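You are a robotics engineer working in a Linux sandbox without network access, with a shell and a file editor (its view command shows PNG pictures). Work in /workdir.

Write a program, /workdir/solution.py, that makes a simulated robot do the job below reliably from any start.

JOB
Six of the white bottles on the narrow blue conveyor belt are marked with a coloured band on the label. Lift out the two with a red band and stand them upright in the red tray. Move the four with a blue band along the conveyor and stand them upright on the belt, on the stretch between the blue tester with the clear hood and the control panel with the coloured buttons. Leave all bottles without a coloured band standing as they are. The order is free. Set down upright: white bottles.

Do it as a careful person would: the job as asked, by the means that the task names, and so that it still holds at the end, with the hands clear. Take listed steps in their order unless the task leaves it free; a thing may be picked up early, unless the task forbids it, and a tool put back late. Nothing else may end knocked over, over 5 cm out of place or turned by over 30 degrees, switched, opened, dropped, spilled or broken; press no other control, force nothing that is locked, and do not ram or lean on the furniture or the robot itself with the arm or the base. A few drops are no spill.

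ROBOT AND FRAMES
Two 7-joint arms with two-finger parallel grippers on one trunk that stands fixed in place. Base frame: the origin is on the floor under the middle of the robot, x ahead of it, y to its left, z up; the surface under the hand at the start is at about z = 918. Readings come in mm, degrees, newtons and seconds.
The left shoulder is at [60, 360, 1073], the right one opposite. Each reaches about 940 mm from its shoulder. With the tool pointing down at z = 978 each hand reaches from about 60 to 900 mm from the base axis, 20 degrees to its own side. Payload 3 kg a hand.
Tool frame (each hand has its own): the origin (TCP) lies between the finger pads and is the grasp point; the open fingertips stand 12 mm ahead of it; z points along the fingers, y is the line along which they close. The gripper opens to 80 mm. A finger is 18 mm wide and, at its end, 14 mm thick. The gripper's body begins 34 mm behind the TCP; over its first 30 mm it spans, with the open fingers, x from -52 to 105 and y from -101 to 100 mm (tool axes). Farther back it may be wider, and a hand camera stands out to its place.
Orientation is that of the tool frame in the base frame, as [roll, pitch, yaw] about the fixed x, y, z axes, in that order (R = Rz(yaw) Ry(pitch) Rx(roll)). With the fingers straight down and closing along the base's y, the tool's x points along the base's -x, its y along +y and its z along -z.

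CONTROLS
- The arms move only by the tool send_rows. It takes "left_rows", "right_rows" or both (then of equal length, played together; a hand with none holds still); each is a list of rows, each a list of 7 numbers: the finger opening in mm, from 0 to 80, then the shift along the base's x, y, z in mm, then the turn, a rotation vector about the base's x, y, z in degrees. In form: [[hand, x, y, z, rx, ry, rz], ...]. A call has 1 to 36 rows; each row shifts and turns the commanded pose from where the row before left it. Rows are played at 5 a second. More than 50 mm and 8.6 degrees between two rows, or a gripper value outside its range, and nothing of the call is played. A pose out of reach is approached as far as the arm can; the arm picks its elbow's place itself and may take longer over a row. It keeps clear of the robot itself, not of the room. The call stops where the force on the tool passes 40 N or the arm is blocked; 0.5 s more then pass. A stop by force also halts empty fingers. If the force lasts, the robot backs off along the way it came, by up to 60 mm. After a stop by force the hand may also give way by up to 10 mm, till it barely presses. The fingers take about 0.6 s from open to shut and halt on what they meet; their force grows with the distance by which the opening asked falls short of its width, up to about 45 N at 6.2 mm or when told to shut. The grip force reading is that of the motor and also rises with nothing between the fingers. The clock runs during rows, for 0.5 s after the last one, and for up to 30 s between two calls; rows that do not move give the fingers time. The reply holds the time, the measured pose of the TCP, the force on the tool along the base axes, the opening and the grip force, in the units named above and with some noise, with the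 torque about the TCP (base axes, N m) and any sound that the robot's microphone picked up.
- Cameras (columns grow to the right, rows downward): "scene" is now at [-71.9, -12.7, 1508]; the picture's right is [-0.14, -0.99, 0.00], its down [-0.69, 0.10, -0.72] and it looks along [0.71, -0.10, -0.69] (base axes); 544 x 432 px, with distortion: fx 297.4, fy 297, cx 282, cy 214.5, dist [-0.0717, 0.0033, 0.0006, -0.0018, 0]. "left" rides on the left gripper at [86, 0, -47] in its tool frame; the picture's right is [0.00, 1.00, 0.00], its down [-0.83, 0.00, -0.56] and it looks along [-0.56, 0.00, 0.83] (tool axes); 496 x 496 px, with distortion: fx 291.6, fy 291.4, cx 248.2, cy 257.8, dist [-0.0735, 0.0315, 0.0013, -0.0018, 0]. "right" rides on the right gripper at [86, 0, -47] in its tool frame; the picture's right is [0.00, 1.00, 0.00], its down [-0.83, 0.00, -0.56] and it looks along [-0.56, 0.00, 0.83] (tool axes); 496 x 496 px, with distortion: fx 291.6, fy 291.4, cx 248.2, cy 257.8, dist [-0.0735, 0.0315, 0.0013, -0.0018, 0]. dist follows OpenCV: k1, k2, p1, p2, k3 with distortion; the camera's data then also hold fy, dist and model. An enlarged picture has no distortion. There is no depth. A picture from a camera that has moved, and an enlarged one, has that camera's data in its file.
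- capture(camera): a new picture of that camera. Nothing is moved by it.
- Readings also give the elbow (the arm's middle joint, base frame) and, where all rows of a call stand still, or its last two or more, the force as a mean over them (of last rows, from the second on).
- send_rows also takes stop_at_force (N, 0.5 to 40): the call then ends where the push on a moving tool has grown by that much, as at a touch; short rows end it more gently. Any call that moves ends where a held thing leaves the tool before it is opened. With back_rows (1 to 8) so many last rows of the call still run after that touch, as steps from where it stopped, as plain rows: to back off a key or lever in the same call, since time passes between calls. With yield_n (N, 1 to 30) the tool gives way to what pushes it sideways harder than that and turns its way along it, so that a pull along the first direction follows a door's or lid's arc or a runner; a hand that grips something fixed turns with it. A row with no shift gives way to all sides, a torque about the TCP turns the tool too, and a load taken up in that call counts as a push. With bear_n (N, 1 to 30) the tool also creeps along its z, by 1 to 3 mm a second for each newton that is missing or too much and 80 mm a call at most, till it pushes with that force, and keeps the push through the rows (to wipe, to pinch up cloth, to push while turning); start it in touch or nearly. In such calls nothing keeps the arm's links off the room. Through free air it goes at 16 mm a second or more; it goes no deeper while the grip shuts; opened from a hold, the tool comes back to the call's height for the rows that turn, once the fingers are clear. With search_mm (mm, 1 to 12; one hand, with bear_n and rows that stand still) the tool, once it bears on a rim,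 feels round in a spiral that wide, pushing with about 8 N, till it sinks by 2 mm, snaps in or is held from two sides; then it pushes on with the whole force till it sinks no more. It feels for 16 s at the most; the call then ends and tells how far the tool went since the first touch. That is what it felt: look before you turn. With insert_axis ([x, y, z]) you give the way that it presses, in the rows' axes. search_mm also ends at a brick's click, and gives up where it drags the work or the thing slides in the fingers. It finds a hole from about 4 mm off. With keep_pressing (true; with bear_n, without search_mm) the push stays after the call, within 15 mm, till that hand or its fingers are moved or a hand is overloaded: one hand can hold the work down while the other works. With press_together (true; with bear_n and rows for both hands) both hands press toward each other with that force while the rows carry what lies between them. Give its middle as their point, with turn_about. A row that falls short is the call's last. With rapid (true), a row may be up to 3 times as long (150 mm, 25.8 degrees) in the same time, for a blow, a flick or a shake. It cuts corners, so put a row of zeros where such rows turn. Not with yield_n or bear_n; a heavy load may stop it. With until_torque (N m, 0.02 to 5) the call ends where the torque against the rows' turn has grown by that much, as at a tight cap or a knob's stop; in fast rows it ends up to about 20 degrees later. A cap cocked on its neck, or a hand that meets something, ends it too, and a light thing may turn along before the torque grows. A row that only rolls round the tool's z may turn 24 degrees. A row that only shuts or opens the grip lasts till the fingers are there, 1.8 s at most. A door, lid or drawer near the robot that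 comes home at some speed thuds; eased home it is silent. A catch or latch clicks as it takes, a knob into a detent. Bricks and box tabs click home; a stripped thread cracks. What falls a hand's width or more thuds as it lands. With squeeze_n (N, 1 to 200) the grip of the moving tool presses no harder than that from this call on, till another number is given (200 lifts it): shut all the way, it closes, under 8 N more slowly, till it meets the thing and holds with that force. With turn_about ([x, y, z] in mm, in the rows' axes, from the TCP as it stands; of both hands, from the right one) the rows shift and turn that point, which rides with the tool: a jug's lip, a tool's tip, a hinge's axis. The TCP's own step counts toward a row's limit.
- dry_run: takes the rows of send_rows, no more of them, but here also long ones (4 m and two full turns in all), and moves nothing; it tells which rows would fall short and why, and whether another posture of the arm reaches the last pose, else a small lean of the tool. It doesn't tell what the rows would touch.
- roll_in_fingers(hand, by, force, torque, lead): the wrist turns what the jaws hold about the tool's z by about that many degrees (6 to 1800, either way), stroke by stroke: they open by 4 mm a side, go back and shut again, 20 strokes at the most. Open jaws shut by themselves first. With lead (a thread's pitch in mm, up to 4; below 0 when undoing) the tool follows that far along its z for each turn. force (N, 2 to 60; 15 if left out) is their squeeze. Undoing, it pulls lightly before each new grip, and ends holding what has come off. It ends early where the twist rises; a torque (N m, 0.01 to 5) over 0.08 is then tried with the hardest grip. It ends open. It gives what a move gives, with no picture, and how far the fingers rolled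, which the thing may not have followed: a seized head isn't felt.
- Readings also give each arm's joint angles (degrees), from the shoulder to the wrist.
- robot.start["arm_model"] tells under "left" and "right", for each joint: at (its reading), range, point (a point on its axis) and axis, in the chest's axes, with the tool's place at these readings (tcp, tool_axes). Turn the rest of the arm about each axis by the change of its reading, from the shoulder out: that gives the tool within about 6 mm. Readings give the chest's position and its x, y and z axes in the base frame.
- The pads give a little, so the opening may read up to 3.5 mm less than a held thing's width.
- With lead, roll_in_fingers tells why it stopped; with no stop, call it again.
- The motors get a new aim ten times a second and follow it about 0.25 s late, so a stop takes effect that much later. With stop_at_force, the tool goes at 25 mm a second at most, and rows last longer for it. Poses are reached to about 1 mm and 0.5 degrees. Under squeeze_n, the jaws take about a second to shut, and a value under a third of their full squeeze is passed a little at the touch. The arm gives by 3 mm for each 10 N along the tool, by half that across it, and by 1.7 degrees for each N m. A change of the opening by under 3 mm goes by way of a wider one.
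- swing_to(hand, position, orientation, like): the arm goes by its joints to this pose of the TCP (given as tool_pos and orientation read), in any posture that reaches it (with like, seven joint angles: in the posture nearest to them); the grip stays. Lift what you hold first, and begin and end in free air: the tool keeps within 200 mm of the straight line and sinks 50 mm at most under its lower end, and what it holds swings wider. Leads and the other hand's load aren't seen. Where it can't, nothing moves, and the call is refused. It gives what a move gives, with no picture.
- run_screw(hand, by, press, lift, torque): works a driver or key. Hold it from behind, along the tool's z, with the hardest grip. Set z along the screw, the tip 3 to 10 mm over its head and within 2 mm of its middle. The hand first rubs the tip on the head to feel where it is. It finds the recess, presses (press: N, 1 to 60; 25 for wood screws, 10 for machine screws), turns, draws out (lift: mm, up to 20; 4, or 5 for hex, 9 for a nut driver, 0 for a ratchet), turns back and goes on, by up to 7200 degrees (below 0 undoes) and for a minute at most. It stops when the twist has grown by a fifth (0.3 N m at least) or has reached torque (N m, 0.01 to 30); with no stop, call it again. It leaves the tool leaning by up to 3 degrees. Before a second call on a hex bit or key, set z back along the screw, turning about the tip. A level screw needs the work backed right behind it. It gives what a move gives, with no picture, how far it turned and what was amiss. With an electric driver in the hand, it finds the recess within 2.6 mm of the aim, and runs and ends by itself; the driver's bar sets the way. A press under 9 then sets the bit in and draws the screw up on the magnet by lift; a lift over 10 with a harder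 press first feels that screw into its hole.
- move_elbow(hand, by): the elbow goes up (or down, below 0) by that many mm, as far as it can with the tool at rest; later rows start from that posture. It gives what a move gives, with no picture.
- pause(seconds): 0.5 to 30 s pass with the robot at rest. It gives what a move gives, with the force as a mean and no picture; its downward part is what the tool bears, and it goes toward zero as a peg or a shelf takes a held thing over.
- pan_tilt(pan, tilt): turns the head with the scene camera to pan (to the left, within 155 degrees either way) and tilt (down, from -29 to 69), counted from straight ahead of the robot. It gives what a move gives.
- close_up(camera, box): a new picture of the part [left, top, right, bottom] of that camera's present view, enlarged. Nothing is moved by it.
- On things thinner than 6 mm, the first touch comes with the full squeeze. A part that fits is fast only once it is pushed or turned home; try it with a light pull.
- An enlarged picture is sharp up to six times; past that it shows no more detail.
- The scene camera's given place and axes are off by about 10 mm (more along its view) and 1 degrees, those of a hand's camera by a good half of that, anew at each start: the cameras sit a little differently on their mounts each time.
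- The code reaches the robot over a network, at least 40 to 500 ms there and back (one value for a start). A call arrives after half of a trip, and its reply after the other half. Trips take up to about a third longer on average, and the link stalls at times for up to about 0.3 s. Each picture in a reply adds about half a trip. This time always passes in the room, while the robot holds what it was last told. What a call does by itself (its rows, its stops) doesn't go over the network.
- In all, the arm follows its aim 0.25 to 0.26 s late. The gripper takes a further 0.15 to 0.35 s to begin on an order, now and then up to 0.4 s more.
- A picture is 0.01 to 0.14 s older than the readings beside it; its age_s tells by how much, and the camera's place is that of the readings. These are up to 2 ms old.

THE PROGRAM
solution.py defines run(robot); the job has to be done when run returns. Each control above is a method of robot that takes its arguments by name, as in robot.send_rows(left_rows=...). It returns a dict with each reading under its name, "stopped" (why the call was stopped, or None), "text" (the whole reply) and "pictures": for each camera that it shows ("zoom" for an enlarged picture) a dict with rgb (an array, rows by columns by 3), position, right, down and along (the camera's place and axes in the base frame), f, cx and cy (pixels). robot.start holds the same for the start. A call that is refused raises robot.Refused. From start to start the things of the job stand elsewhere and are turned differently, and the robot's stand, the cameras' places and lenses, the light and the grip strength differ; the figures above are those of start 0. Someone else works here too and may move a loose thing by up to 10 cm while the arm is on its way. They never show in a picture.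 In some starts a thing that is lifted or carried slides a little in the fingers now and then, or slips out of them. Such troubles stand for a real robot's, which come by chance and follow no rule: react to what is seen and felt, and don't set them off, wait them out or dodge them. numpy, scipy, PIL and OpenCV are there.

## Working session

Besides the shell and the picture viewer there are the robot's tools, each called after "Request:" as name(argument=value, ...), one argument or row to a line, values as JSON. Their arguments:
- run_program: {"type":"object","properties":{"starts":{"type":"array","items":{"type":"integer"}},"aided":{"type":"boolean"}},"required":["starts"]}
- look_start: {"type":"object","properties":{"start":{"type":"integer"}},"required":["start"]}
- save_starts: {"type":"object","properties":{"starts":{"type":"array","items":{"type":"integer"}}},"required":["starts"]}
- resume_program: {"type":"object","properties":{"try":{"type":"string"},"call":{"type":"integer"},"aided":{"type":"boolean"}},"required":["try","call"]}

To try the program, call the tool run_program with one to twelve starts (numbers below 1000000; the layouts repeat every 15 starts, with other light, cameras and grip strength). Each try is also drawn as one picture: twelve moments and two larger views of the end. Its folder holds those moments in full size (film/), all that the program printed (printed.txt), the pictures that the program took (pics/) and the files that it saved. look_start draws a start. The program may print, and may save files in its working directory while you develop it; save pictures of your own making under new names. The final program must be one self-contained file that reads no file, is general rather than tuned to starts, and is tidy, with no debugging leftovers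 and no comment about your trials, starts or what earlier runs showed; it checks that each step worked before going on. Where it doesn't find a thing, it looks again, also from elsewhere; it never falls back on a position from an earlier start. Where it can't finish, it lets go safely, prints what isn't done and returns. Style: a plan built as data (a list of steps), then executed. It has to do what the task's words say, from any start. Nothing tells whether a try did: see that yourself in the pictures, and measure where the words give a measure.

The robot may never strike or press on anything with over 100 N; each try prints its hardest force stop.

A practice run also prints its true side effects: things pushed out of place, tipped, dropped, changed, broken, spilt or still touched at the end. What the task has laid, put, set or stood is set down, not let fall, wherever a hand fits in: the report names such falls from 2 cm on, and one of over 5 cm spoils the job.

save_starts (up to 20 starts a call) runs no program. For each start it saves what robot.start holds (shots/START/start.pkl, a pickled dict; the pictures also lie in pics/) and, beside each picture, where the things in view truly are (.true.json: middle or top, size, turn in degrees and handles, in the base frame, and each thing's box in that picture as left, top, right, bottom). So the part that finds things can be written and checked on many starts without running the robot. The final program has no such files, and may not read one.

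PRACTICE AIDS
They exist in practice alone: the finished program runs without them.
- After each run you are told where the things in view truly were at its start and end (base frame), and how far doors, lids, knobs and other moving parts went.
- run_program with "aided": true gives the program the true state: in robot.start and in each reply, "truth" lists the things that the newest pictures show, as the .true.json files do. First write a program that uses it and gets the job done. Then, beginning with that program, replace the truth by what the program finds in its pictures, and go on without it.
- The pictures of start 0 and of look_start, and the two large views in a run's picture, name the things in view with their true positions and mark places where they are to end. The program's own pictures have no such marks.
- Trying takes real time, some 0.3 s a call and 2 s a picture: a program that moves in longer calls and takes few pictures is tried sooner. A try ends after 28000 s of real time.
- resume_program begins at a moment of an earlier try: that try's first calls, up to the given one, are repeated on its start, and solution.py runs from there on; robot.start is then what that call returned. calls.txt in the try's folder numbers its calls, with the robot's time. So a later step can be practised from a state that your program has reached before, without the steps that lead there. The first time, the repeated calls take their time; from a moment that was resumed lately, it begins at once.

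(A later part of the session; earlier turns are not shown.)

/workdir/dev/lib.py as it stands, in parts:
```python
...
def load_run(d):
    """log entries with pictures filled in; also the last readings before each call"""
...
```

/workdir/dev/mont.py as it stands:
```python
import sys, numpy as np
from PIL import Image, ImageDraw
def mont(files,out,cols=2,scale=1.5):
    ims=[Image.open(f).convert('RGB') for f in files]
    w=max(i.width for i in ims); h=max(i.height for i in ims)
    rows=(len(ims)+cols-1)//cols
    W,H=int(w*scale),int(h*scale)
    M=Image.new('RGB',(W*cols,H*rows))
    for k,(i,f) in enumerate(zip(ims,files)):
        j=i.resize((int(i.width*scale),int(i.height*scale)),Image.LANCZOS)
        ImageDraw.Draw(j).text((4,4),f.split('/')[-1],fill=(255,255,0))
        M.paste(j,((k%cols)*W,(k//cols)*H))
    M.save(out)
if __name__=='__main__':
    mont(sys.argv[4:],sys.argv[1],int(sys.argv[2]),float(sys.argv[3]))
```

Request:
run_program(
  starts=[0,10],
  aided=true,
)

```text
start 0: the program ran to its end; ended at 452 s after 238 calls; force stops 0; side effects: none; picture: runs/008_start0/film.png
truly, at the start (base frame, mm): reject bottle middle [720.0, 178.0, 966.0], turned 90.0 degrees; red reject tray top [249.0, -150.0, 921.0], turned -96.0 degrees; reject bottle middle [714.0, -106.0, 966.0], turned 177.0 degrees; sample bottle middle [723.0, -27.0, 966.0], turned 120.0 degrees; belt's infeed stretch top [720.0, -330.0, 920.0], turned 0.0 degrees; sample bottle middle [720.0, 43.0, 966.0], turned -90.0 degrees; sample bottle middle [720.0, 133.0, 966.0], turned 180.0 degrees; sample bottle middle [720.0, 268.0, 966.0], turned 0.0 degrees; gold cap middle [554.0, 318.0, 1011.0], turned -96.0 degrees; gold cap middle [615.0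, 318.0, 1011.0], turned -113.0 degrees; gold cap middle [496.0, 321.0, 1011.0], turned -89.0 degrees; gold cap middle [720.0, 268.0, 1009.0], turned 0.0 degrees; gold cap middle [722.0, 222.0, 1009.0], turned -63.0 degrees; white bottle middle [554.0, 318.0, 968.0], turned -96.0 degrees; white bottle middle [615.0, 318.0, 968.0], turned -113.0 degrees; gold cap middle [616.0, 400.0, 1011.0], turned -90.0 degrees
truly, at the end (base frame, mm): reject bottle middle [252.0, -108.0, 968.0], turned 90.0 degrees; red reject tray top [249.0, -150.0, 921.0], turned -96.0 degrees; reject bottle middle [243.0, -192.0, 968.0], turned 177.0 degrees; sample bottle middle [721.0, -398.0, 966.0], turned 120.0 degrees; belt's infeed stretch top [720.0, -330.0, 920.0], turned 0.0 degrees; sample bottle middle [720.0, -341.0, 966.0], turned -90.0 degrees; sample bottle middle [717.0, -282.0, 966.0], turned 59.0 degrees; sample bottle middle [717.0, -223.0, 966.0], turned 45.0 degrees; gold cap middle [717.0, -223.0, 1009.0], turned 45.0 degrees; gold cap middle [717.0, -282.0, 1009.0], turned 59.0 degrees; gold cap middle [720.0, -341.0, 1009.0], turned -90.0 degrees; gold cap middle [721.0, -398.0, 1009.0], turned 120.0 degrees; test button middle [825.0, -133.0, 977.0], slid to -0.0 (shut 0.0, open 4.0); gold cap middle [496.0, 478.0, 1011.0], turned -87.0 degrees; gold cap middle [497.0, 401.0, 1011.0], turned -103.0 degrees; tester hood middle [937.0, -80.0, 1046.0], turned to -0.0 degrees (shut 0.0, open 95.0)
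truly, parts that move: start button slides from 0 (shut) to 4 (open) mm: -0 at the start, -0 to -0 on the way, -0 at the end; stop button slides from 0 (shut) to 4 (open) mm: -0 at the start, -0 to -0 on the way, -0 at the end; jog button slides from 0 (shut) to 4 (open) mm: -0 at the start, -0 to -0 on the way, -0 at the end; test button slides from 0 (shut) to 4 (open) mm: -0 at the start, -0 to -0 on the way, -0 at the end; tester hood turns from 0 (shut) to 95 (open) degrees: -0 at the start, -0 to -0 on the way, -0 at the end; speed dial turns from 0 (shut) to 90 (open) degrees: 45 at the start, 45 to 45 on the way, 45 at the end; stop gate turns from 0 (shut) to 90 (open) degrees: 0 at the start, 0 to 0 on the way, 0 at the end; direction switch turns from 0 (shut) to 90 (open) degrees: 0 at the start, 0 to 0 on the way, 0 at the end
y right@[619.4, 18.9, 1007.3] w=27.4 
  #134 t=317.3 set_down right@[716.9, -224.4, 1022.9] w=27.4
      #135 stop: stopped in row 10 (right hand): the force on the tool changed by as much as was asked; the commanded pose now lies on the row's line, as far along as the tool got | [717.5, -223.4, 1009.3] w=27.4 F=[-1.4, 0.8, -0.1]
  #135 t=321.4 let_go right@[717.5, -223.4, 1009.3] w=27.4
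  #138 t=325.7 inspect red
inspect: no place to look from
  #139 t=325.7 free_hands
  #142 t=332.2 inspect red
inspect: no place to look from
  #143 t=332.2 free_hands
  #146 t=337.3 inspect red
inspect: no place to look from
  #147 t=337.3 free_hands
  #150 t=342.2 inspect red
inspect: no place to look from
  #151 t=342.2 free_hands
  #154 t=347.2 inspect red
inspect: no place to look from
  #155 t=347.2 free_hands
  #158 t=352.2 inspect red
inspect: no place to look from
  #159 t=352.2 free_hands
  #162 t=357.2 inspect red
inspect: no place to look from
  #163 t=357.2 free_hands
  #166 t=362.1 inspect red
inspect: no place to look from
  #167 t=362.1 free_hands
  #170 t=366.9 inspect red
inspect: no place to look from
  #171 t=366.9 free_hands
  #174 t=372.1 inspect red
inspect: no place to look from
  #175 t=372.1 free_hands
  #178 t=377.2 inspect red
inspect: no place to look from
  #179 t=377.2 free_hands
  #182 t=382.1 inspect red
inspect: no place to look from
  #183 t=382.1 free_hands
  #186 t=386.9 inspect red
inspect: no place to look from
  #187 t=386.9 free_hands
  #190 t=391.9 inspect red
inspect: no place to look from
  #191 t=391.9 free_hands
  #194 t=396.7 inspect red
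inspect: no place to look from
  #195 t=396.7 free_hands
  #198 t=401.7 inspect red
inspect: no place to look from
  #199 t=401.7 free_hands
  #202 t=406.5 inspect red
inspect: no place to look from
  #203 t=406.5 free_hands
  #206 t=411.4 inspect red
inspect: no place to look from
  #207 t=411.4 free_hands
  #210 t=416.4 inspect red
inspect: no place to look from
  #211 t=416.4 free_hands
  #214 t=421.3 inspect red
inspect: no place to look from
  #215 t=421.3 free_hands
  #218 t=426.0 inspect red
inspect: no place to look from
  #219 t=426.0 free_hands
  #222 t=431.1 inspect red
inspect: no place to look from
  #223 t=431.1 free_hands
  #226 t=436.0 inspect red
inspect: no place to look from
  #227 t=436.0 free_hands
  #230 t=441.0 inspect red
inspect: no place to look from
  #231 t=441.0 free_hands
  #234 t=445.9 inspect red
inspect: no place to look from
  #235 t=445.9 free_hands
not done

start 10: the program ran to its end; ended at 1906 s after 917 calls; force stops 0; side effects: retained tipped; picture: runs/008_start10/film.png
truly, at the start (base frame, mm): reject bottle middle [820.0, 228.0, 966.0], turned 90.0 degrees; red reject tray top [550.0, -183.0, 921.0], turned 25.0 degrees; reject bottle middle [773.0, 59.0, 964.0], turned 82.0 degrees; sample bottle middle [820.0, -52.0, 966.0], turned -39.0 degrees; belt's infeed stretch top [820.0, -280.0, 920.0], turned 0.0 degrees; sample bottle middle [820.0, 93.0, 966.0], turned -90.0 degrees; sample bottle middle [820.0, 183.0, 966.0], turned 180.0 degrees; sample bottle middle [820.0, 318.0, 966.0], turned 0.0 degrees; gold cap middle [596.0, 371.0, 1011.0], turned -89.0 degrees; white bottle middle [596.0, 371.0, 968.0], turned -89.0 degrees; gold cap middle [654.0, 368.0, 1011.0], turned -96.0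 degrees; gold cap middle [597.0, 451.0, 1011.0], turned -103.0 degrees; red reject tray middle [550.0, -183.0, 935.0], turned 25.0 degrees; white bottle middle [654.0, 368.0, 968.0], turned -96.0 degrees; white bottle middle [597.0, 451.0, 968.0], turned -103.0 degrees; gold cap middle [655.0, 452.0, 1011.0], turned -70.0 degrees
truly, at the end (base frame, mm): reject bottle middle [595.0, -166.0, 968.0], turned 90.0 degrees; red reject tray top [550.0, -183.0, 921.0], turned 25.0 degrees; reject bottle middle [517.0, -201.0, 968.0], turned 82.0 degrees; sample bottle middle [819.0, -348.0, 966.0], turned -39.0 degrees; belt's infeed stretch top [820.0, -280.0, 920.0], turned 0.0 degrees; sample bottle middle [821.0, -290.0, 966.0], turned -97.0 degrees; sample bottle middle [750.0, 165.0, 935.0], turned 125.0 degrees; sample bottle middle [820.0, -234.0, 966.0], turned 23.0 degrees; gold cap middle [822.0, 137.0, 1009.0], turned -62.0 degrees; gold cap middle [716.0, 140.0, 934.0], turned 125.0 degrees; gold cap middle [822.0, 272.0, 1009.0], turned -63.0 degrees; white bottle middle [822.0, 137.0, 966.0], turned -62.0 degrees; white bottle middle [822.0, 272.0, 966.0], turned -63.0 degrees; gold cap middle [715.0, 368.0, 1011.0], turned -113.0 degrees; gold cap middle [654.0, 368.0, 1011.0], turned -96.0 degrees; gold cap middle [822.0, 362.0, 1009.0], turned -35.0 degrees
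truly, parts that move: start button slides from 0 (shut) to 4 (open) mm: -0 at the start, -0 to -0 on the way, -0 at the end; stop button slides from 0 (shut) to 4 (open) mm: -0 at the start, -0 to -0 on the way, -0 at the end; jog button slides from 0 (shut) to 4 (open) mm: -0 at the start, -0 to -0 on the way, -0 at the end; test button slides from 0 (shut) to 4 (open) mm: -0 at the start, -0 to -0 on the way, -0 at the end; speed dial turns from 0 (shut) to 90 (open) degrees: 45 at the start, 45 to 45 on the way, 45 at the end; stop gate turns from 0 (shut) to 90 (open) degrees: 0 at the start, 0 to 0 on the way, 0 at the end; direction switch turns from 0 (shut) to 90 (open) degrees: 0 at the start, 0 to 0 on the way, 0 at the end; tester hood turns from 0 (shut) to 95 (open) degrees: -0 at the start, -0 to -0 on the way, -0 at the end
 1009.9] w=27.7 
      #164 stop: stopped in row 8 (left hand): the held thing left the tool; the commanded pose is now the measured one | [740.6, 142.9, 1023.3] w=0.1 F=[0.3, -0.1, -0.1]
bring: left arm stopped: stopped in row 8 (left hand): the held thing left the tool; the commanded pose is now the measured one
  #164 t=340.9 free_hands
  #169 t=348.4 search blue
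search: a bottle with a blue band is missing
  #199 t=409.3 free_hands
  #203 t=419.3 search blue
search: a bottle with a blue band is missing
  #233 t=479.7 free_hands
  #237 t=489.8 search blue
search: a bottle with a blue band is missing
  #267 t=550.6 free_hands
  #271 t=560.8 search blue
search: a bottle with a blue band is missing
  #301 t=621.1 free_hands
  #305 t=631.1 search blue
search: a bottle with a blue band is missing
  #335 t=691.6 free_hands
  #339 t=701.6 search blue
search: a bottle with a blue band is missing
  #369 t=762.4 free_hands
  #373 t=772.4 search red
search: a bottle with a red band is missing
  #403 t=833.0 free_hands
  #407 t=843.2 search red
search: a bottle with a red band is missing
  #437 t=903.1 free_hands
  #441 t=913.1 search red
search: a bottle with a red band is missing
  #471 t=973.8 free_hands
  #475 t=983.7 search red
search: a bottle with a red band is missing
  #505 t=1043.5 free_hands
  #509 t=1053.5 search red
search: a bottle with a red band is missing
  #539 t=1113.6 free_hands
  #543 t=1123.8 search red
search: a bottle with a red band is missing
  #573 t=1184.2 free_hands
  #577 t=1194.1 search red
search: a bottle with a red band is missing
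  #607 t=1254.3 free_hands
  #611 t=1264.4 search red
search: a bottle with a red band is missing
  #641 t=1324.2 free_hands
  #645 t=1334.3 search red
search: a bottle with a red band is missing
  #675 t=1394.5 free_hands
  #679 t=1404.3 search red
search: a bottle with a red band is missing
  #709 t=1465.3 free_hands
  #713 t=1475.2 search red
search: a bottle with a red band is missing
  #743 t=1539.0 free_hands
  #747 t=1549.8 search red
search: a bottle with a red band is missing
  #777 t=1610.3 free_hands
  #781 t=1620.4 search red
search: a bottle with a red band is missing
  #811 t=1682.6 free_hands
  #815 t=1692.7 search red
search: a bottle with a red band is missing
  #845 t=1754.8 free_hands
  #849 t=1764.7 search red
search: a bottle with a red band is missing
  #879 t=1824.8 free_hands
  #883 t=1834.7 search red
search: a bottle with a red band is missing
  #913 t=1895.3 free_hands
not done
```

```bash
cd /workdir; head -c 9000 runs/008_start10/printed.txt | cut -c1-230; echo ......; head -c 5000 runs/008_start0/printed.txt | cut -c1-200
```

```text
MAP belt Frame(origin=array([820.,   0.]), angle=np.float64(-8.881784197001252e-16)) tester -29.999714421622034 panel -467.7834469306529 tray Frame(origin=array([ 554.30856553, -184.94599243]), angle=np.float64(24.5))
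MAP ['blue@[818.5, 318.3]', 'blue@[820.6, 92.3]', 'red@[773.8, 59.1]', 'blue@[821.5, 182.6]', 'red@[818.6, 228.7]', 'blue@[819.2, -51.9]'] 24
MAP mounts [[0.46, -0.35, 0.11, 0.31, 0.83, 12.5], [0.84, 0.17, 0.15, 5.37, -1.72, 4.14]] [-1.21, 0.67, -0.73, -3.32, 3.87, 27.2]
  #28 t=55.1 bring blue@[819.2, -51.9]
  #31 t=62.4 pick_up right@[818.0, -51.4, 1052.9] w=42.3 blue@[821.2, -51.6] carry(right cost=5.9 lean=15 yaw=15.0->15.0 to=[820.0, -348.0, 1023.0] zmax=1023)
  #34 t=69.5 carry right@[820.6, -51.2, 1008.4] w=27.3 
  #39 t=78.3 set_down right@[819.9, -347.2, 1023.7] w=27.7
      #40 stop: stopped in row 10 (right hand): the force on the tool changed by as much as was asked; the commanded pose now lies on the row's line, as far along as the tool got | [819.7, -347.2, 1008.3] w=27.7 F=[0.6, -0.2, -0.2
  #40 t=82.1 let_go right@[819.7, -347.2, 1008.3] w=27.7
  #43 t=85.7 bring red@[773.8, 59.1]
  #47 t=98.7 pick_up left@[774.3, 60.0, 1048.8] w=42.1 red@[772.4, 59.2] carry(left cost=1.4 lean=8 yaw=0.0->0.0 to=[516.0, -202.0, 1023.0] zmax=1056)
  #50 t=105.8 carry left@[772.8, 58.7, 1006.3] w=27.8 
  #55 t=115.4 set_down left@[516.8, -200.8, 1025.0] w=27.8
      #56 stop: stopped in row 10 (left hand): the force on the tool changed by as much as was asked; the commanded pose now lies on the row's line, as far along as the tool got | [517.2, -201.6, 1010.2] w=27.8 F=[-0.1, -0.3, 0.5]
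  #56 t=119.1 let_go left@[517.2, -201.6, 1010.2] w=27.8
  #59 t=122.7 bring blue@[820.6, 92.3]
  #62 t=128.4 pick_up left@[819.4, 92.3, 1050.3] w=42.6 blue@[819.9, 93.8] carry(left cost=7.5 lean=15 yaw=-60.0->-67.5 to=[680.0, 0.0, 1023.0] zmax=1023)
  #65 t=135.2 carry left@[820.0, 94.0, 1009.4] w=27.6 
  #68 t=140.2 set_down left@[678.6, -0.3, 1022.1] w=27.6
      #69 stop: stopped in row 10 (left hand): the force on the tool changed by as much as was asked; the commanded pose now lies on the row's line, as far along as the tool got | [679.9, -0.5, 1007.4] w=27.6 F=[-0.4, 0.0, 0.4]
  #69 t=144.0 let_go left@[679.9, -0.5, 1007.4] w=27.6
  #76 t=160.8 pick_up right@[680.4, -1.5, 1049.2] w=41.6 blue@[679.9, -1.3] carry(right cost=1.6 lean=8 yaw=52.5->52.5 to=[820.0, -290.0, 1023.0] zmax=1023)
  #79 t=167.5 carry right@[679.9, -0.5, 1006.4] w=27.6 
  #84 t=176.3 set_down right@[819.8, -289.5, 1024.4] w=27.6
      #85 stop: stopped in row 11 (right hand): the force on the tool changed by as much as was asked; the commanded pose now lies on the row's line, as far along as the tool got | [820.5, -289.4, 1008.7] w=27.6 F=[0.6, 0.3, -0.2]
  #85 t=180.1 let_go right@[820.5, -289.4, 1008.7] w=27.6
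  #88 t=183.9 bring blue@[821.5, 182.6]
  #88 t=183.9 bring red@[818.6, 228.7]
  #92 t=196.0 pick_up left@[819.3, 229.0, 1050.3] w=41.7 red@[819.9, 228.5] carry(left cost=4.9 lean=8 yaw=-67.5->-90.0 to=[592.0, -169.0, 1035.0] zmax=1056)
  #95 t=203.6 carry left@[820.1, 228.3, 1010.2] w=27.6 
  #100 t=215.1 set_down left@[594.9, -165.9, 1055.5] w=27.6
      #102 stop: stopped in row 9 (left hand): the force on the tool changed by as much as was asked; the commanded pose now lies on the row's line, as far along as the tool got | [594.2, -166.6, 1012.0] w=27.6 F=[0.3, -0.4, 0.3]
  #102 t=220.4 let_go left@[594.2, -166.6, 1012.0] w=27.6
  #105 t=224.5 bring blue@[818.5, 318.3]
  #108 t=232.1 pick_up left@[816.1, 317.3, 1050.2] w=41.5 blue@[819.6, 318.5] carry(left cost=4.0 lean=8 yaw=-67.5->-45.0 to=[680.0, 0.0, 1023.0] zmax=1023)
  #112 t=240.3 carry left@[819.8, 318.3, 1008.5] w=27.6 
  #117 t=250.1 set_down left@[680.6, 0.6, 1023.2] w=27.6
      #118 stop: stopped in row 11 (left hand): the force on the tool changed by as much as was asked; the commanded pose now lies on the row's line, as far along as the tool got | [680.1, 0.1, 1006.5] w=27.6 F=[0.3, 0.4, -1.2]
  #118 t=254.1 let_go left@[680.1, 0.1, 1006.5] w=27.6
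  #125 t=269.9 pick_up right@[678.8, 1.8, 1049.5] w=41.5 blue@[679.6, 0.5] carry(right cost=2.3 lean=8 yaw=52.5->52.5 to=[820.0, -232.0, 1023.0] zmax=1023)
  #128 t=276.8 carry right@[679.9, 0.4, 1006.6] w=27.5 
  #133 t=285.2 set_down right@[819.3, -232.6, 1022.2] w=27.5
      #134 stop: stopped in row 10 (right hand): the force on the tool changed by as much as was asked; the commanded pose now lies on the row's line, as far along as the tool got | [820.0, -233.0, 1008.6] w=27.5 F=[-0.5, 0.0, 0.6
  #134 t=288.7 let_go right@[820.0, -233.0, 1008.6] w=27.5
  #137 t=292.6 inspect red
  #140 t=297.3 inspect blue
inspect: the bottles with a blue band are not all in place
  #146 t=307.7 free_hands
  #149 t=311.8 search blue
  #156 t=321.1 bring blue@[819.8, 182.8]
  #159 t=329.1 pick_up left@[818.5, 183.5, 1051.7] w=42.0 blue@[820.0, 183.6] carry(left cost=5.0 lean=8 yaw=-60.0->-60.0 to=[680.0, 0.0, 1023.0] zmax=1023)
  #162 t=336.0 carry left@[820.2, 182.7, 1009.9] w=27.7 
      #164 stop: stopped in row 8 (left hand): the held thing left the tool; the commanded pose is now the measured one | [740.6, 142.9, 1023.3] w=0.1 F=[0.3, -0.1, -0.1]
bring: left arm stopped: stopped in row 8 (left hand): the held thing left the tool; the commanded pose is now the measured one
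  #164 t=340.9 free_hands
  #169 t=348.4 search blue
search: a bottle with a blue band is missing
  #199 t=409.3 free_hands
  #203 t=419.3 search blue
search: a bottle with a blue band is missing
  #233 t=479.7 free_hands
  #237 t=489.8 search blue
search: a bottle with a blue band is missing
  #267 t=550.6 free_hands
  #271 t=560.8 search blue
search: a bottle with a blue band is missing
  #301 t=621.1 free_hands
  #305 t=631.1 search blue
search: a bottle with a blue band is missing
  #335 t=691.6 free_hands
  #339 t=701.6 search blue
search: a bottle with a blue band is missing
  #369 t=762.4 free_hands
  #373 t=772.4 search red
search: a bottle with a red band is missing
  #403 t=833.0 free_hands
  #407 t=843.2 search red
search: a bottle with a red band is missing
  #437 t=903.1 free_hands
  #441 t=913.1 search red
search: a bottle with a red band is missing
  #471 t=973.8 free_hands
  #475 t=983.7 search red
search: a bottle with a red band is missing
  #505 t=1043.5 free_hands
  #509 t=1053.5 search red
search: a bottle with a red band is missing
  #539 t=1113.6 free_hands
  #543 t=1123.8 search red
search: a bottle with a red band is missing
  #573 t=1184.2 free_hands
  #577 t=1194.1 search red
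search: a bottle with a red band is missing
  #607 t=1254.3 free_hands
  #611 t=1264.4 search red
search: a bottle with a red band is missing
  #641 t=1324.2 free_hands
  #645 t=1334.3 search red
search: a bottle with a red band is missing
  #675 t=1394.5 free_hands
  #679 t=1404.3 search red
search: a bottle with a red band is missing
  #709 t=1465.3 free_hands
  #713 t=1475.2 search red
search: a bottle with a red band is missing
  #743 t=1539.0 free_hands
  #747 t=1549.8 search red
search: a bottle with a red band is missing
  #777 t=1610.3 free_hands
  #781 t=1620.4 search red
search: a bottle with a red band is missing
  #811 t=1682.6 free_hands
  #815 t=1692.7 search red
search: a bottle with a red band is missing
  #845 t=1754.8 free_hands
  #849 t=1764.7 search red
search: a bottle with a red band is missing
  #879 t=1824.8 free_hands
  #883 t=1834.7 search red
search: a bottle with a red band is missing
  #913 t=1895.3 free_hands
not done
......
MAP belt Frame(origin=array([717.,   0.]), angle=np.float64(0.24999999999999956)) tester -80.01635661693312 panel -519.7500506601193 tray Frame(origin=array([ 247.04231082, -149.97179279]), angle=np.f
MAP ['red@[719.8, 177.9]', 'blue@[718.9, 42.4]', 'blue@[716.9, 132.1]', 'blue@[719.8, 268.2]', 'blue@[723.4, -27.7]', 'red@[715.5, -107.1]'] 24
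MAP mounts [[-0.15, -0.14, 0.79, 1.48, -2.44, -0.56], [0.58, -0.15, 0.63, -4.12, -0.75, -9.37]] [-0.1, 0.45, -0.78, -5.24, 11.72, 26.9]
  #28 t=59.2 bring red@[715.5, -107.1]
  #31 t=69.5 pick_up right@[714.4, -107.3, 1051.1] w=41.7 red@[713.5, -106.4] carry(right cost=0.0 lean=0 yaw=0.0->0.0 to=[242.0, -192.0, 1056.0] zmax=1056)
  #34 t=77.7 carry right@[714.0, -106.1, 1008.6] w=27.2 
  #40 t=91.0 set_down right@[242.3, -191.1, 1035.3] w=27.2
      #42 stop: stopped in row 9 (right hand): the force on the tool changed by as much as was asked; the commanded pose now lies on the row's line, as far along as the tool got | [242.5, -191.6, 1010
  #42 t=96.7 let_go right@[242.5, -191.6, 1010.6] w=27.2
  #45 t=100.8 bring blue@[721.0, -27.2]
  #48 t=108.5 pick_up right@[720.8, -26.8, 1050.7] w=42.4 blue@[722.6, -26.9] carry(right cost=0.7 lean=0 yaw=-37.5->-37.5 to=[719.0, -398.0, 1023.0] zmax=1023)
  #51 t=116.4 carry right@[721.8, -27.2, 1008.8] w=27.5 
  #56 t=127.0 set_down right@[718.5, -397.4, 1023.4] w=27.5
      #57 stop: stopped in row 10 (right hand): the force on the tool changed by as much as was asked; the commanded pose now lies on the row's line, as far along as the tool got | [719.4, -397.6, 100
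  #57 t=131.3 let_go right@[719.4, -397.6, 1008.8] w=27.5
  #60 t=135.3 bring blue@[718.5, 43.2]
  #63 t=143.7 pick_up right@[718.6, 43.4, 1051.8] w=42.7 blue@[718.5, 43.2] carry(right cost=3.2 lean=8 yaw=82.5->60.0 to=[718.0, -340.0, 1023.0] zmax=1023)
  #66 t=151.9 carry right@[718.2, 43.9, 1009.5] w=27.6 
  #71 t=162.5 set_down right@[718.3, -340.1, 1023.2] w=27.6
      #72 stop: stopped in row 10 (right hand): the force on the tool changed by as much as was asked; the commanded pose now lies on the row's line, as far along as the tool got | [718.3, -339.7, 100
  #72 t=166.5 let_go right@[718.3, -339.7, 1009.5] w=27.6
  #75 t=170.7 bring blue@[716.9, 132.1]
  #78 t=178.3 pick_up right@[717.4, 132.2, 1049.9] w=42.8 blue@[719.7, 132.5] carry(right cost=11.1 lean=21 yaw=67.5->-52.5 to=[718.0, -282.0, 1023.0] zmax=1023)
  #81 t=186.4 carry right@[719.6, 132.6, 1008.3] w=27.5 
  #86 t=200.1 set_down right@[717.3, -281.1, 1022.8] w=27.5
      #87 stop: stopped in row 9 (right hand): the force on the tool changed by as much as was asked; the commanded pose now lies on the row's line, as far along as the tool got | [717.7, -281.4, 1008
  #87 t=204.2 let_go right@[717.7, -281.4, 1008.6] w=27.5
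  #90 t=208.4 bring red@[719.8, 177.9]
  #94 t=221.9 pick_up left@[720.4, 175.7, 1050.4] w=41.7 red@[719.8, 177.7] carry(left cost=0.9 lean=0 yaw=-90.0->-90.0 to=[252.0, -108.0, 1056.0] zmax=1056)
  #97 t=230.2 carry left@[719.6, 178.2, 1009.2] w=27.2 
  #102 t=242.4 set_down left@[251.3, -108.0, 1056.1] w=27.2
      #104 stop: stopped in row 9 (left hand): the force on the tool changed by as much as was asked; the commanded pose now lies on the row's line, as far along as the tool got | [251.6, -108.4, 1011
  #104 t=248.8 let_go left@[251.6, -108.4, 1011.0] w=27.2
  #107 t=253.0 bring blue@[719.8, 268.2]
  #110 t=261.0 pick_up left@[719.6, 268.7, 1051.8] w=42.4 blue@[720.0, 267.3] carry(left cost=1.4 lean=0 yaw=-90.0->-45.0 to=[620.0, 20.0, 1023.0] zmax=1023)
  #113 t=268.9 carry left@[720.7, 268.0, 1008.9] w=27.5 
  #118 t=278.9 set_down left@[620.1, 20.5, 1023.4] w=27.5
      #119 stop: stopped in row 10 (left hand): the force on the tool changed by as much as was asked; the commanded pose now lies on the row's line, as far along as the tool got | [620.5, 19.9, 1006.
  #119 t=283.2 let_go left@[620.5, 19.9, 1006.9] w=27.5
  #126 t=300.0 pick_up right@[620.0, 18.7, 1049.0] w=41.5 blue@[619.1, 19.4] carry(right cost=0.5 lean=0 yaw=-52.5->-52.5 to=[718.0, -224.0, 1023.0] zmax=1023)
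  #129 t=308.0 carry right@[619.4, 18.9, 1007.3] w=27.4 
  #134 t=317.3 set_down right@[716.9, -224.4, 1022.9] w=27.4
      #135 stop: stopped in row 10 (right hand): the force on the tool changed by as much as was asked; the commanded pose now lies on the row's line, as far along as the tool got | [717.5, -223.4, 10
  #135 t=321.4 let_go right@[717.5, -223.4, 1009.3] w=27.4
  #138 t=325.7 inspect red
inspect: no place to look from
  #139 t=325.7 free_hands
  #142 t=332.2 inspect red
inspect: no place to look from
  #143 t=332.2 free_hands
  #146 t=337.3 inspect red
inspect: no place to look from
  #147 t=337.3 free_hands
  #150 t=342.2 inspect red
inspect: no place to look from
  #151 t=3
```

View /workdir/runs/008_start10/film.png

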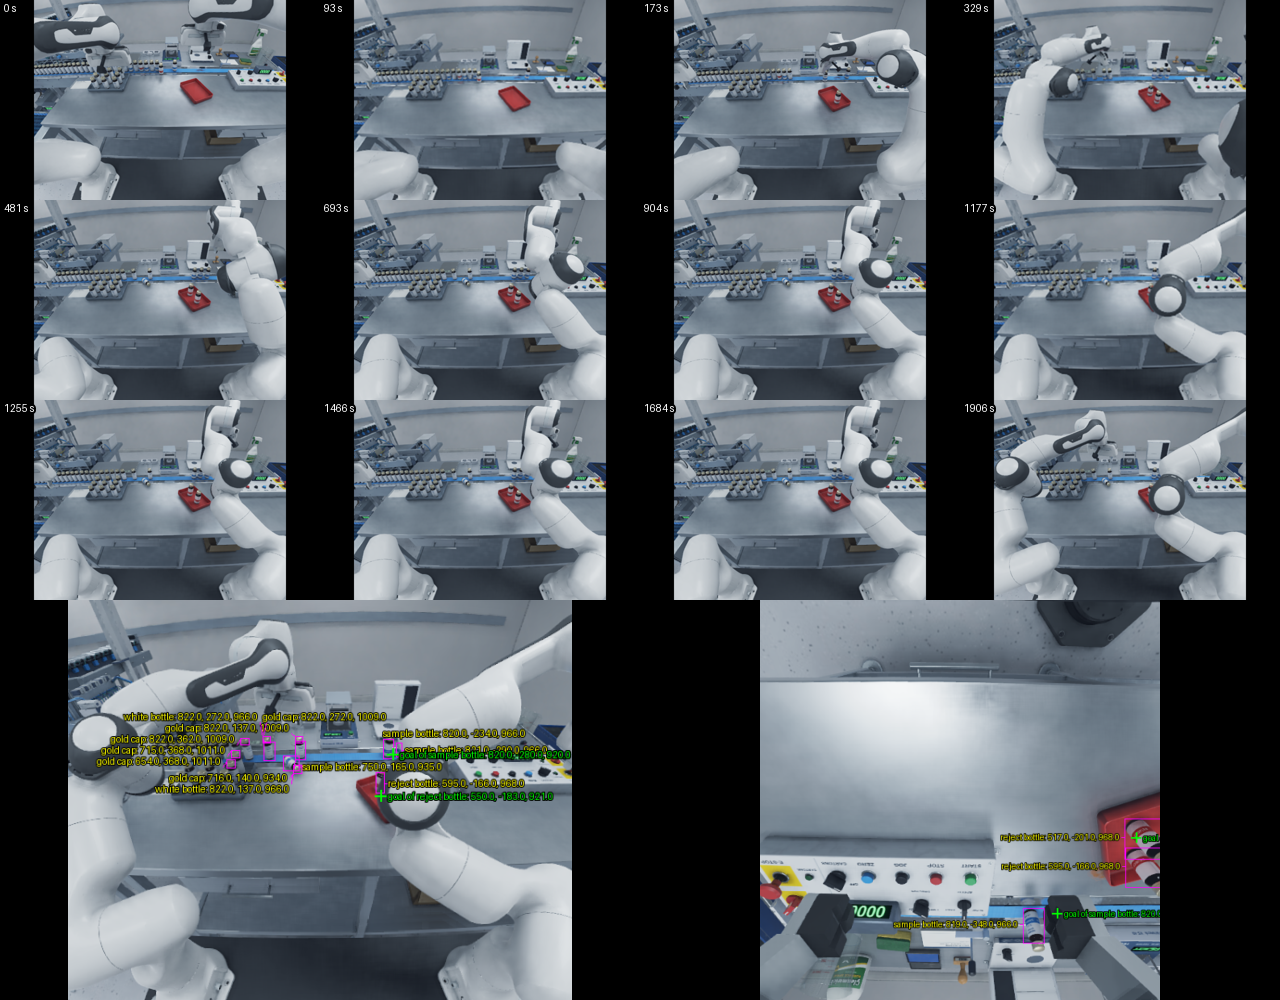

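```bash
cd /workdir; cat > dev/t6.py <<'E'
import sys; sys.path.insert(0,'dev')
from lib import *
L=load_run(sys.argv[1]); a,b=int(sys.argv[2]),int(sys.argv[3])
for n,e in enumerate(L[a-1:b],a):
    r=e['reply']
    if e['name']=='send_rows':
        h='left' if 'left_rows' in e['args'] else 'right'
        print(n,h,len(e['args'][h+'_rows']),r['clock'],r[h+'_tool_pos'],r[h+'_grip_width'],'elbow',r[h+'_elbow'],'q',np.round(r[h+'_joint angles']).astype(int).tolist(), 'STOP' if r['stopped'] else '')
    else: print(n,e['name'],(e['file'] or '').split('/')[-1])
E
python3 dev/t6.py runs/008_start10 1 172 | grep -v "capture\|dry_run" | awk 'NR%2==0' | cut -c1-150; python3 - <<'E'
import sys; sys.path.insert(0,'/workdir/dev')
from lib import *
L=load_run('/workdir/runs/008_start10')
for n in (161,162,163,164,165): print(n,L[n-1]['name'],L[n-1]['reply']['text'][:900],'\n')
print(np.round(L[163]['args']['left_rows'][:9],1))
E
```

```text
2 right 13 6.3 [328.6, -538.8, 1219.7] 80.0 elbow [-121.4, -396.1, 1341.3] q [1, -47, -23, 134, -16, 91, -15] 
5 close_up 006_zoom
7 left 19 14.5 [768.2, 203.8, 1134.4] 80.3 elbow [303.1, 304.9, 1287.7] q [14, 35, -2, 59, 1, 86, -42] 
11 left 8 20.9 [760.8, 175.0, 1134.3] 80.3 elbow [298.7, 283.9, 1285.6] q [21, 35, -11, 59, 6, 87, 39] 
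15 left 17 29.3 [329.9, 539.0, 1219.7] 80.3 elbow [-122.0, 394.0, 1343.1] q [1, -47, -22, 134, -16, 90, -15] 
18 right 11 38.8 [706.1, 11.7, 1181.5] 80.0 elbow [280.0, -264.6, 1298.1] q [17, 33, 21, 60, -12, 79, 5] 
22 right 8 45.9 [745.4, 36.0, 1096.1] 80.0 elbow [284.9, -257.3, 1286.5] q [20, 35, 14, 72, -10, 54, 5] 
26 right 9 55.1 [725.3, -407.4, 1203.6] 80.0 elbow [256.0, -372.2, 1339.1] q [-2, 22, -3, 69, 1, 89, 38] 
32 right 4 65.5 [821.7, -52.7, 1033.3] 42.3 elbow [332.6, -262.1, 1224.0] q [17, 48, 10, 56, -10, 61, 11] 
34 right 3 69.5 [820.6, -51.2, 1008.4] 27.3 elbow [338.7, -261.1, 1218.4] q [17, 49, 9, 58, -10, 58, 12] 
36 right 10 74.4 [819.1, -188.2, 1023.1] 27.7 elbow [313.4, -320.2, 1273.1] q [6, 37, 10, 76, -6, 52, 1] 
40 right 11 82.1 [819.7, -347.2, 1008.3] 27.7 elbow [302.0, -377.9, 1286.7] q [-7, 34, 9, 84, -1, 48, -14] STOP
42 right 6 85.7 [820.0, -347.8, 1050.2] 41.6 elbow [299.4, -375.9, 1297.4] q [-7, 32, 9, 81, -1, 53, -14] 
45 left 22 98.7 [774.3, 60.0, 1048.8] 42.1 elbow [307.9, 252.7, 1257.6] q [23, 41, 1, 63, -4, 69, 25] 
49 left 6 103.8 [772.8, 58.7, 1006.2] 42.1 elbow [311.5, 251.2, 1252.8] q [23, 42, 1, 68, -4, 63, 25] 
51 left 4 107.9 [772.2, 58.9, 1022.9] 27.8 elbow [308.3, 255.7, 1258.2] q [23, 41, 1, 67, -4, 65, 26] 
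54 left 10 115.4 [516.8, -200.8, 1025.0] 27.8 elbow [215.0, 182.8, 1301.2] q [48, 31, 5, 82, -10, 62, 57] 
57 left 3 120.7 [517.1, -201.6, 1010.2] 42.6 elbow [213.6, 177.1, 1297.8] q [48, 32, 5, 83, -10, 61, 57] 
60 left 15 128.4 [819.4, 92.3, 1050.3] 42.6 elbow [336.1, 287.3, 1228.1] q [11, 47, 12, 55, 2, 67, -42] 
64 left 6 133.4 [820.0, 94.1, 1009.3] 42.6 elbow [340.7, 292.4, 1228.2] q [10, 48, 12, 60, 2, 62, -43] 
66 left 4 137.2 [820.1, 94.2, 1023.7] 27.6 elbow [340.4, 293.6, 1227.8] q [10, 47, 12, 58, 2, 64, -43] 
69 left 12 144.0 [679.9, -0.5, 1007.4] 27.6 elbow [263.0, 283.1, 1313.4] q [14, 28, 17, 94, 2, 47, -41] STOP
71 left 6 148.0 [680.7, -0.7, 1049.9] 41.7 elbow [255.3, 284.6, 1321.1] q [14, 26, 17, 91, 2, 53, -40] 
74 right 22 160.8 [680.4, -1.5, 1049.2] 41.6 elbow [270.1, -285.7, 1310.7] q [10, 29, 24, 86, -10, 61, -17] 
78 right 6 165.8 [679.7, -0.4, 1006.1] 41.6 elbow [280.8, -286.0, 1303.4] q [9, 31, 26, 89, -12, 55, -16] 
80 right 4 169.5 [679.7, -1.6, 1022.5] 27.6 elbow [275.1, -293.6, 1308.7] q [9, 30, 26, 88, -12, 57, -16] 
83 right 10 176.3 [819.8, -289.5, 1024.4] 27.6 elbow [329.5, -376.7, 1260.7] q [-9, 41, 20, 68, -8, 67, -44] 
86 right 3 181.9 [820.5, -289.4, 1008.7] 41.5 elbow [329.1, -374.8, 1254.2] q [-9, 42, 20, 70, -8, 65, -44] 
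89 right 17 191.0 [329.6, -539.3, 1219.4] 41.5 elbow [-67.0, -275.1, 1361.5] q [-34, -42, 0, 135, 0, 87, -34] 
93 left 4 199.3 [819.3, 227.8, 1034.5] 41.7 elbow [335.6, 328.1, 1247.1] q [6, 43, 4, 62, 4, 71, -60] 
95 left 3 203.6 [820.1, 228.3, 1010.2] 27.6 elbow [334.9, 329.5, 1244.2] q [5, 44, 5, 64, 4, 69, -60] 
97 left 21 210.9 [678.7, -58.3, 1028.5] 27.6 elbow [285.8, 246.0, 1277.8] q [22, 37, 15, 74, -2, 65, -55] 
101 left 6 217.9 [594.6, -166.4, 1024.3] 27.6 elbow [254.7, 199.9, 1283.6] q [35, 36, 12, 77, -4, 61, -21] 
103 left 3 222.5 [594.2, -166.6, 1012.0] 41.5 elbow [258.1, 200.4, 1278.2] q [35, 36, 12, 78, -4, 59, -21] 
106 left 18 232.1 [816.1, 317.3, 1050.2] 41.5 elbow [322.7, 359.1, 1261.7] q [-2, 40, 5, 65, 4, 72, -66] 
110 left 6 237.3 [819.7, 320.6, 1009.6] 41.5 elbow [330.8, 363.8, 1255.7] q [-2, 42, 5, 67, 4, 68, -68] 
112 left 3 240.3 [819.8, 318.3, 1008.5] 27.6 elbow [329.7, 362.9, 1253.2] q [-2, 42, 5, 67, 4, 68, -67] 
114 left 14 246.0 [701.0, 155.9, 1022.8] 27.6 elbow [242.1, 311.5, 1341.9] q [12, 21, 6, 100, 2, 53, -30] 
118 left 12 254.1 [680.1, 0.1, 1006.5] 27.6 elbow [263.5, 255.9, 1310.4] q [25, 29, 6, 89, -1, 54, -14] STOP
120 left 6 257.9 [679.5, 0.4, 1048.1] 42.0 elbow [254.2, 260.7, 1318.2] q [25, 27, 6, 86, -1, 59, -14] 
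123 right 22 269.9 [678.8, 1.8, 1049.5] 41.5 elbow [279.6, -306.8, 1307.5] q [1, 32, 37, 85, -18, 62, -12] 
127 right 6 274.9 [679.9, 0.3, 1006.3] 41.5 elbow [294.0, -307.9, 1298.1] q [1, 34, 36, 88, -19, 56, -12] 
129 right 4 278.8 [680.5, 0.9, 1023.1] 27.5 elbow [290.4, -307.0, 1299.7] q [1, 33, 36, 88, -19, 58, -13] 
132 right 10 285.2 [819.3, -232.6, 1022.2] 27.5 elbow [338.8, -371.2, 1245.0] q [-11, 46, 32, 65, -18, 69, -36] 
135 right 3 290.6 [820.0, -233.0, 1008.6] 41.7 elbow [339.9, -373.4, 1242.5] q [-11, 46, 31, 66, -18, 67, -36] 
139 right 12 297.3 [518.7, -197.6, 1159.9] 79.7 elbow [48.3, -305.8, 1395.4] q [-20, -17, 35, 120, 10, 73, -8] 
143 right 7 303.8 [766.9, -333.7, 1150.0] 79.7 elbow [262.2, -408.3, 1323.5] q [-26, 27, 35, 78, -9, 72, -33] 
148 right 8 311.8 [764.0, -240.9, 1135.4] 79.7 elbow [264.6, -368.4, 1329.1] q [-14, 26, 31, 80, -14, 68, 8] 
152 right 7 316.8 [735.2, -316.4, 1212.3] 79.7 elbow [235.8, -398.4, 1344.8] q [-29, 21, 39, 77, -7, 78, -36] 
155 close_up 181_zoom
157 left 21 329.1 [818.5, 183.5, 1051.7] 42.0 elbow [333.7, 296.2, 1244.7] q [14, 44, -5, 57, 9, 73, -51] 
161 left 6 334.2 [820.2, 183.0, 1009.4] 42.0 elbow [333.9, 295.0, 1236.2] q [14, 45, -4, 61, 10, 69, -52] 
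163 left 4 338.0 [820.3, 183.0, 1021.4] 27.7 elbow [334.4, 295.8, 1236.6] q [14, 45, -4, 60, 10, 70, -51] 
165 left 3 343.0 [740.7, 142.9, 1023.4] 42.4 elbow [271.4, 284.7, 1309.5] q [21, 29, -5, 87, 10, 59, -48] 
168 left 9 348.4 [712.7, 152.3, 1141.0] 80.0 elbow [251.0, 281.3, 1326.6] q [27, 25, -12, 75, 5, 81, -3] 
172 left 7 353.4 [665.1, 118.3, 1228.9] 80.0 elbow [221.2, 278.4, 1341.6] q [33, 19, -15, 70, 4, 91, 37] 
161 send_rows clock: 334.2
left_tool_pos: [820.2, 183.0, 1009.4]
left_orientation: [-179.7, 8.0, 120.1]
left_wrist_force: [-1.0, 0.0, 0.0]
left_torque: [0.0, 0.02, 0.02]
left_grip_width: 42.0
left_grip_force: 0.1
left_joint angles: [14.2, 45.4, -4.1, 61.2, 9.8, 68.7, -51.7]
left_elbow: [333.9, 295.0, 1236.2]
right_tool_pos: [329.8, -539.1, 1219.2]
right_orientation: [180.0, -0.2, -180.0]
right_wrist_force: [-0.1, 0.1, -0.2]
right_torque: [0.02, -0.04, -0.04]
right_grip_width: 79.7
right_grip_force: 0.1
right_joint angles: [-52.0, -43.5, 12.5, 134.8, 8.5, 88.2, -43.2]
right_elbow: [-21.4, -224.2, 1359.1]
left joints allow a turn about the tool's z of: [170.0, -180.0]
chest position: [-0.1, 0.1, 1073.0]
chest axes: [[1.0, 0.0, 0.0], [0.0, 1.0, 0.0], [0.0, 0.0, 1.0]]
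head pan, tilt: [0.0, 44.1] 

162 send_rows clock: 336.0
left_tool_pos: [820.2, 182.7, 1009.9]
left_orientation: [179.8, 8.2, 120.0]
left_wrist_force: [1.0, 0.2, 2.7]
left_mean force: [0.05, -0.27, 1.41]
left_torque: [0.01, -0.06, 0.02]
left_grip_width: 27.7
left_grip_force: 31.4
left_joint angles: [14.3, 44.9, -4.2, 62.0, 9.7, 67.8, -51.7]
left_elbow: [332.7, 297.8, 1238.4]
right_tool_pos: [329.7, -539.1, 1219.2]
right_orientation: [180.0, -0.2, -180.0]
right_wrist_force: [-0.7, 1.0, 0.4]
right_mean force: [-0.18, 0.04, 0.21]
right_torque: [-0.02, 0.01, 0.0]
right_grip_width: 79.7
right_grip_force: 0.0
right_joint angles: [-52.0, -43.5, 12.5, 134.8, 8.5, 88.2, -43.2]
right_elbow: [-21.4, -224.2, 1359.1]
left joints allow a turn about the tool's z of: [170.0, -180.0]
chest position: [-0.2, 0.1, 1073.0]
chest axes: [[1.0, 0.0, 0.0001], [0.0, 1.0, 0.0], [-0.0001, 0.0, 1.0]]
head pan, tilt: [0.0, 44.1] 

163 send_rows clock: 338.0
left_tool_pos: [820.3, 183.0, 1021.4]
left_orientation: [-179.6, 8.0, 120.1]
left_wrist_force: [0.1, 0.1, -1.5]
left_torque: [-0.01, -0.01, 0.01]
left_grip_width: 27.7
left_grip_force: 30.7
left_joint angles: [14.1, 45.3, -4.0, 59.5, 9.6, 70.5, -51.4]
left_elbow: [334.4, 295.8, 1236.6]
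right_tool_pos: [329.8, -539.1, 1219.1]
right_orientation: [180.0, -0.2, -180.0]
right_wrist_force: [-0.5, -0.4, -0.1]
right_torque: [0.0, -0.01, 0.02]
right_grip_width: 79.7
right_grip_force: 0.1
right_joint angles: [-52.0, -43.5, 12.5, 134.8, 8.5, 88.2, -43.2]
right_elbow: [-21.4, -224.2, 1359.1]
left joints allow a turn about the tool's z of: [170.0, -180.0]
chest position: [-0.1, 0.1, 1073.0]
chest axes: [[1.0, 0.0, 0.0], [0.0, 1.0, 0.0], [0.0, 0.0, 1.0]]
head pan, tilt: [0.0, 44.1] 

164 send_rows clock: 340.9
left_tool_pos: [740.6, 142.9, 1023.3]
left_orientation: [179.9, 8.2, 120.0]
left_wrist_force: [0.3, -0.1, -0.1]
left_torque: [0.0, 0.04, 0.03]
left_grip_width: 0.1
left_grip_force: 21.7
left_joint angles: [20.8, 28.6, -5.3, 87.1, 9.5, 58.7, -48.2]
left_elbow: [271.4, 284.7, 1309.5]
right_tool_pos: [329.8, -539.1, 1219.2]
right_orientation: [180.0, -0.2, -180.0]
right_wrist_force: [-0.2, 0.0, 0.1]
right_torque: [0.01, 0.02, 0.01]
right_grip_width: 79.7
right_grip_force: 0.1
right_joint angles: [-52.0, -43.5, 12.5, 134.8, 8.5, 88.2, -43.2]
right_elbow: [-21.4, -224.2, 1359.1]
left joints allow a turn about the tool's z of: [170.0, -180.0]
chest position: [-0.1, 0.1, 1073.0]
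chest axes: [[1.0, 0.0, 0.0], [0.0, 1.0, 0.0], [0.0, 0.0, 1.0]]
head pan, tilt: [0.0, 44.1]
stopped in row 8 (left hand): the held thing left the tool; the commanded pose is now the measured one 

165 send_rows clock: 343.0
left_tool_pos: [740.7, 142.9, 1023.4]
left_orientation: [179.9, 8.2, 120.0]
left_wrist_force: [0.8, 0.3, -0.6]
left_mean force: [0.1, -0.08, -0.01]
left_torque: [-0.02, 0.03, -0.05]
left_grip_width: 42.4
left_grip_force: 0.0
left_joint angles: [20.8, 28.6, -5.3, 87.1, 9.5, 58.7, -48.2]
left_elbow: [271.4, 284.7, 1309.5]
right_tool_pos: [329.8, -539.1, 1219.2]
right_orientation: [180.0, -0.2, -180.0]
right_wrist_force: [-0.1, -0.6, -1.1]
right_mean force: [0.17, -0.1, 0.14]
right_torque: [-0.01, 0.0, 0.03]
right_grip_width: 79.7
right_grip_force: 0.1
right_joint angles: [-52.0, -43.5, 12.5, 134.7, 8.5, 88.2, -43.2]
right_elbow: [-21.4, -224.2, 1359.1]
left joints allow a turn about the tool's z of: [170.0, -180.0]
chest position: [-0.1, 0.1, 1073.0]
chest axes: [[1.0, 0.0, 0.0], [0.0, 1.0, 0.0], [0.0, 0.0, 1.0]]
head pan, tilt: [0.0, 44.1] 

[[  0.   -4.    2.6   1.6   0.   -0.4  -0. ]
 [  0.  -10.5   8.4   0.    0.    0.    0. ]
 [  0.  -17.3   7.6   0.    0.    0.    0. ]
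 [  0.  -16.4  -9.8   0.    0.    0.    0. ]
 [  0.  -13.  -15.1   0.    0.    0.    0. ]
 [  0.   -9.5 -17.6   0.    0.    0.    0. ]
 [  0.   -5.8 -11.6   0.    0.    0.    0. ]
 [  0.   -2.9  -5.8   0.    0.    0.    0. ]]
```

```bash
cd /workdir; python3 dev/t6.py runs/008_start10 40 185 | grep "capture\|close" | tr '\n' ';'; du -sh runs; df -h . | tail -1
```

```text
43 capture 054_right;46 capture 059_left;53 capture 067_scene;55 capture 069_scene;59 capture 074_left;61 capture 076_left;68 capture 085_scene;72 capture 090_left;75 capture 094_right;82 capture 102_scene;84 capture 104_scene;88 capture 108_right;91 capture 112_left;98 capture 120_scene;100 capture 122_scene;105 capture 127_left;107 capture 130_left;115 capture 139_scene;117 capture 141_scene;121 capture 145_left;124 capture 149_right;131 capture 157_scene;133 capture 159_scene;137 capture 163_right;138 capture 164_scene;140 capture 166_right;142 capture 168_right;144 capture 170_right;146 capture 172_right;147 capture 173_scene;149 capture 175_right;151 capture 177_right;153 capture 179_right;155 close_up 181_zoom;156 close_up 182_zoom;158 capture 185_left;167 capture 194_scene;169 capture 196_left;171 capture 198_left;173 capture 200_left;175 close_up 202_zoom;176 close_up 203_zoom;177 close_up 204_zoom;178 close_up 205_zoom;179 close_up 206_zoom;180 close_up 207_zoom;182 capture 210_left;184 capture 212_left;266M	runs
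/dev/vda        252G  1.8G   80G   3% /
```

```bash
cd /workdir; P=runs/008_start10/pics; python3 dev/mont.py dev/a.png 3 1.1 $P/076_left.png $P/090_left.png $P/094_right.png $P/185_left.png $P/196_left.png $P/198_left.png; python3 dev/t6.py runs/008_start10 185 917 | grep " right " | awk 'NR%14==0' | cut -c1-150
```

```text
256 right 8 524.8 [752.9, -329.1, 1188.1] 79.7 elbow [299.6, -252.1, 1262.1] q [-138, -50, 100, 60, 51, 102, 7] 
332 right 18 688.7 [733.8, -207.4, 1173.5] 79.7 elbow [256.2, -160.1, 1232.9] q [-118, -62, 80, 75, 72, 100, -58] 
405 right 14 838.5 [329.1, -541.2, 1220.1] 79.7 elbow [261.4, -139.0, 1202.0] q [-122, -77, 40, 129, 44, 116, -88] 
494 right 8 1017.9 [749.8, -328.9, 1186.5] 79.7 elbow [328.6, -231.4, 1206.1] q [-140, -71, 68, 59, 83, 118, 0] 
570 right 18 1181.3 [735.4, -207.4, 1174.2] 79.7 elbow [277.9, -150.5, 1194.4] q [-122, -73, 68, 74, 87, 110, -59] 
643 right 14 1329.5 [331.7, -540.8, 1219.1] 79.7 elbow [260.1, -137.0, 1204.9] q [-122, -78, 40, 129, 44, 116, -88] 
732 right 8 1512.1 [750.5, -329.9, 1184.7] 79.7 elbow [328.5, -231.6, 1203.5] q [-140, -71, 68, 59, 84, 118, 0] 
808 right 18 1679.5 [735.6, -209.2, 1172.8] 79.7 elbow [279.3, -150.0, 1197.8] q [-121, -72, 69, 74, 86, 109, -59] 
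881 right 14 1830.0 [331.5, -538.2, 1219.8] 79.7 elbow [270.7, -141.1, 1191.2] q [-124, -80, 40, 129, 45, 119, -90] 
```

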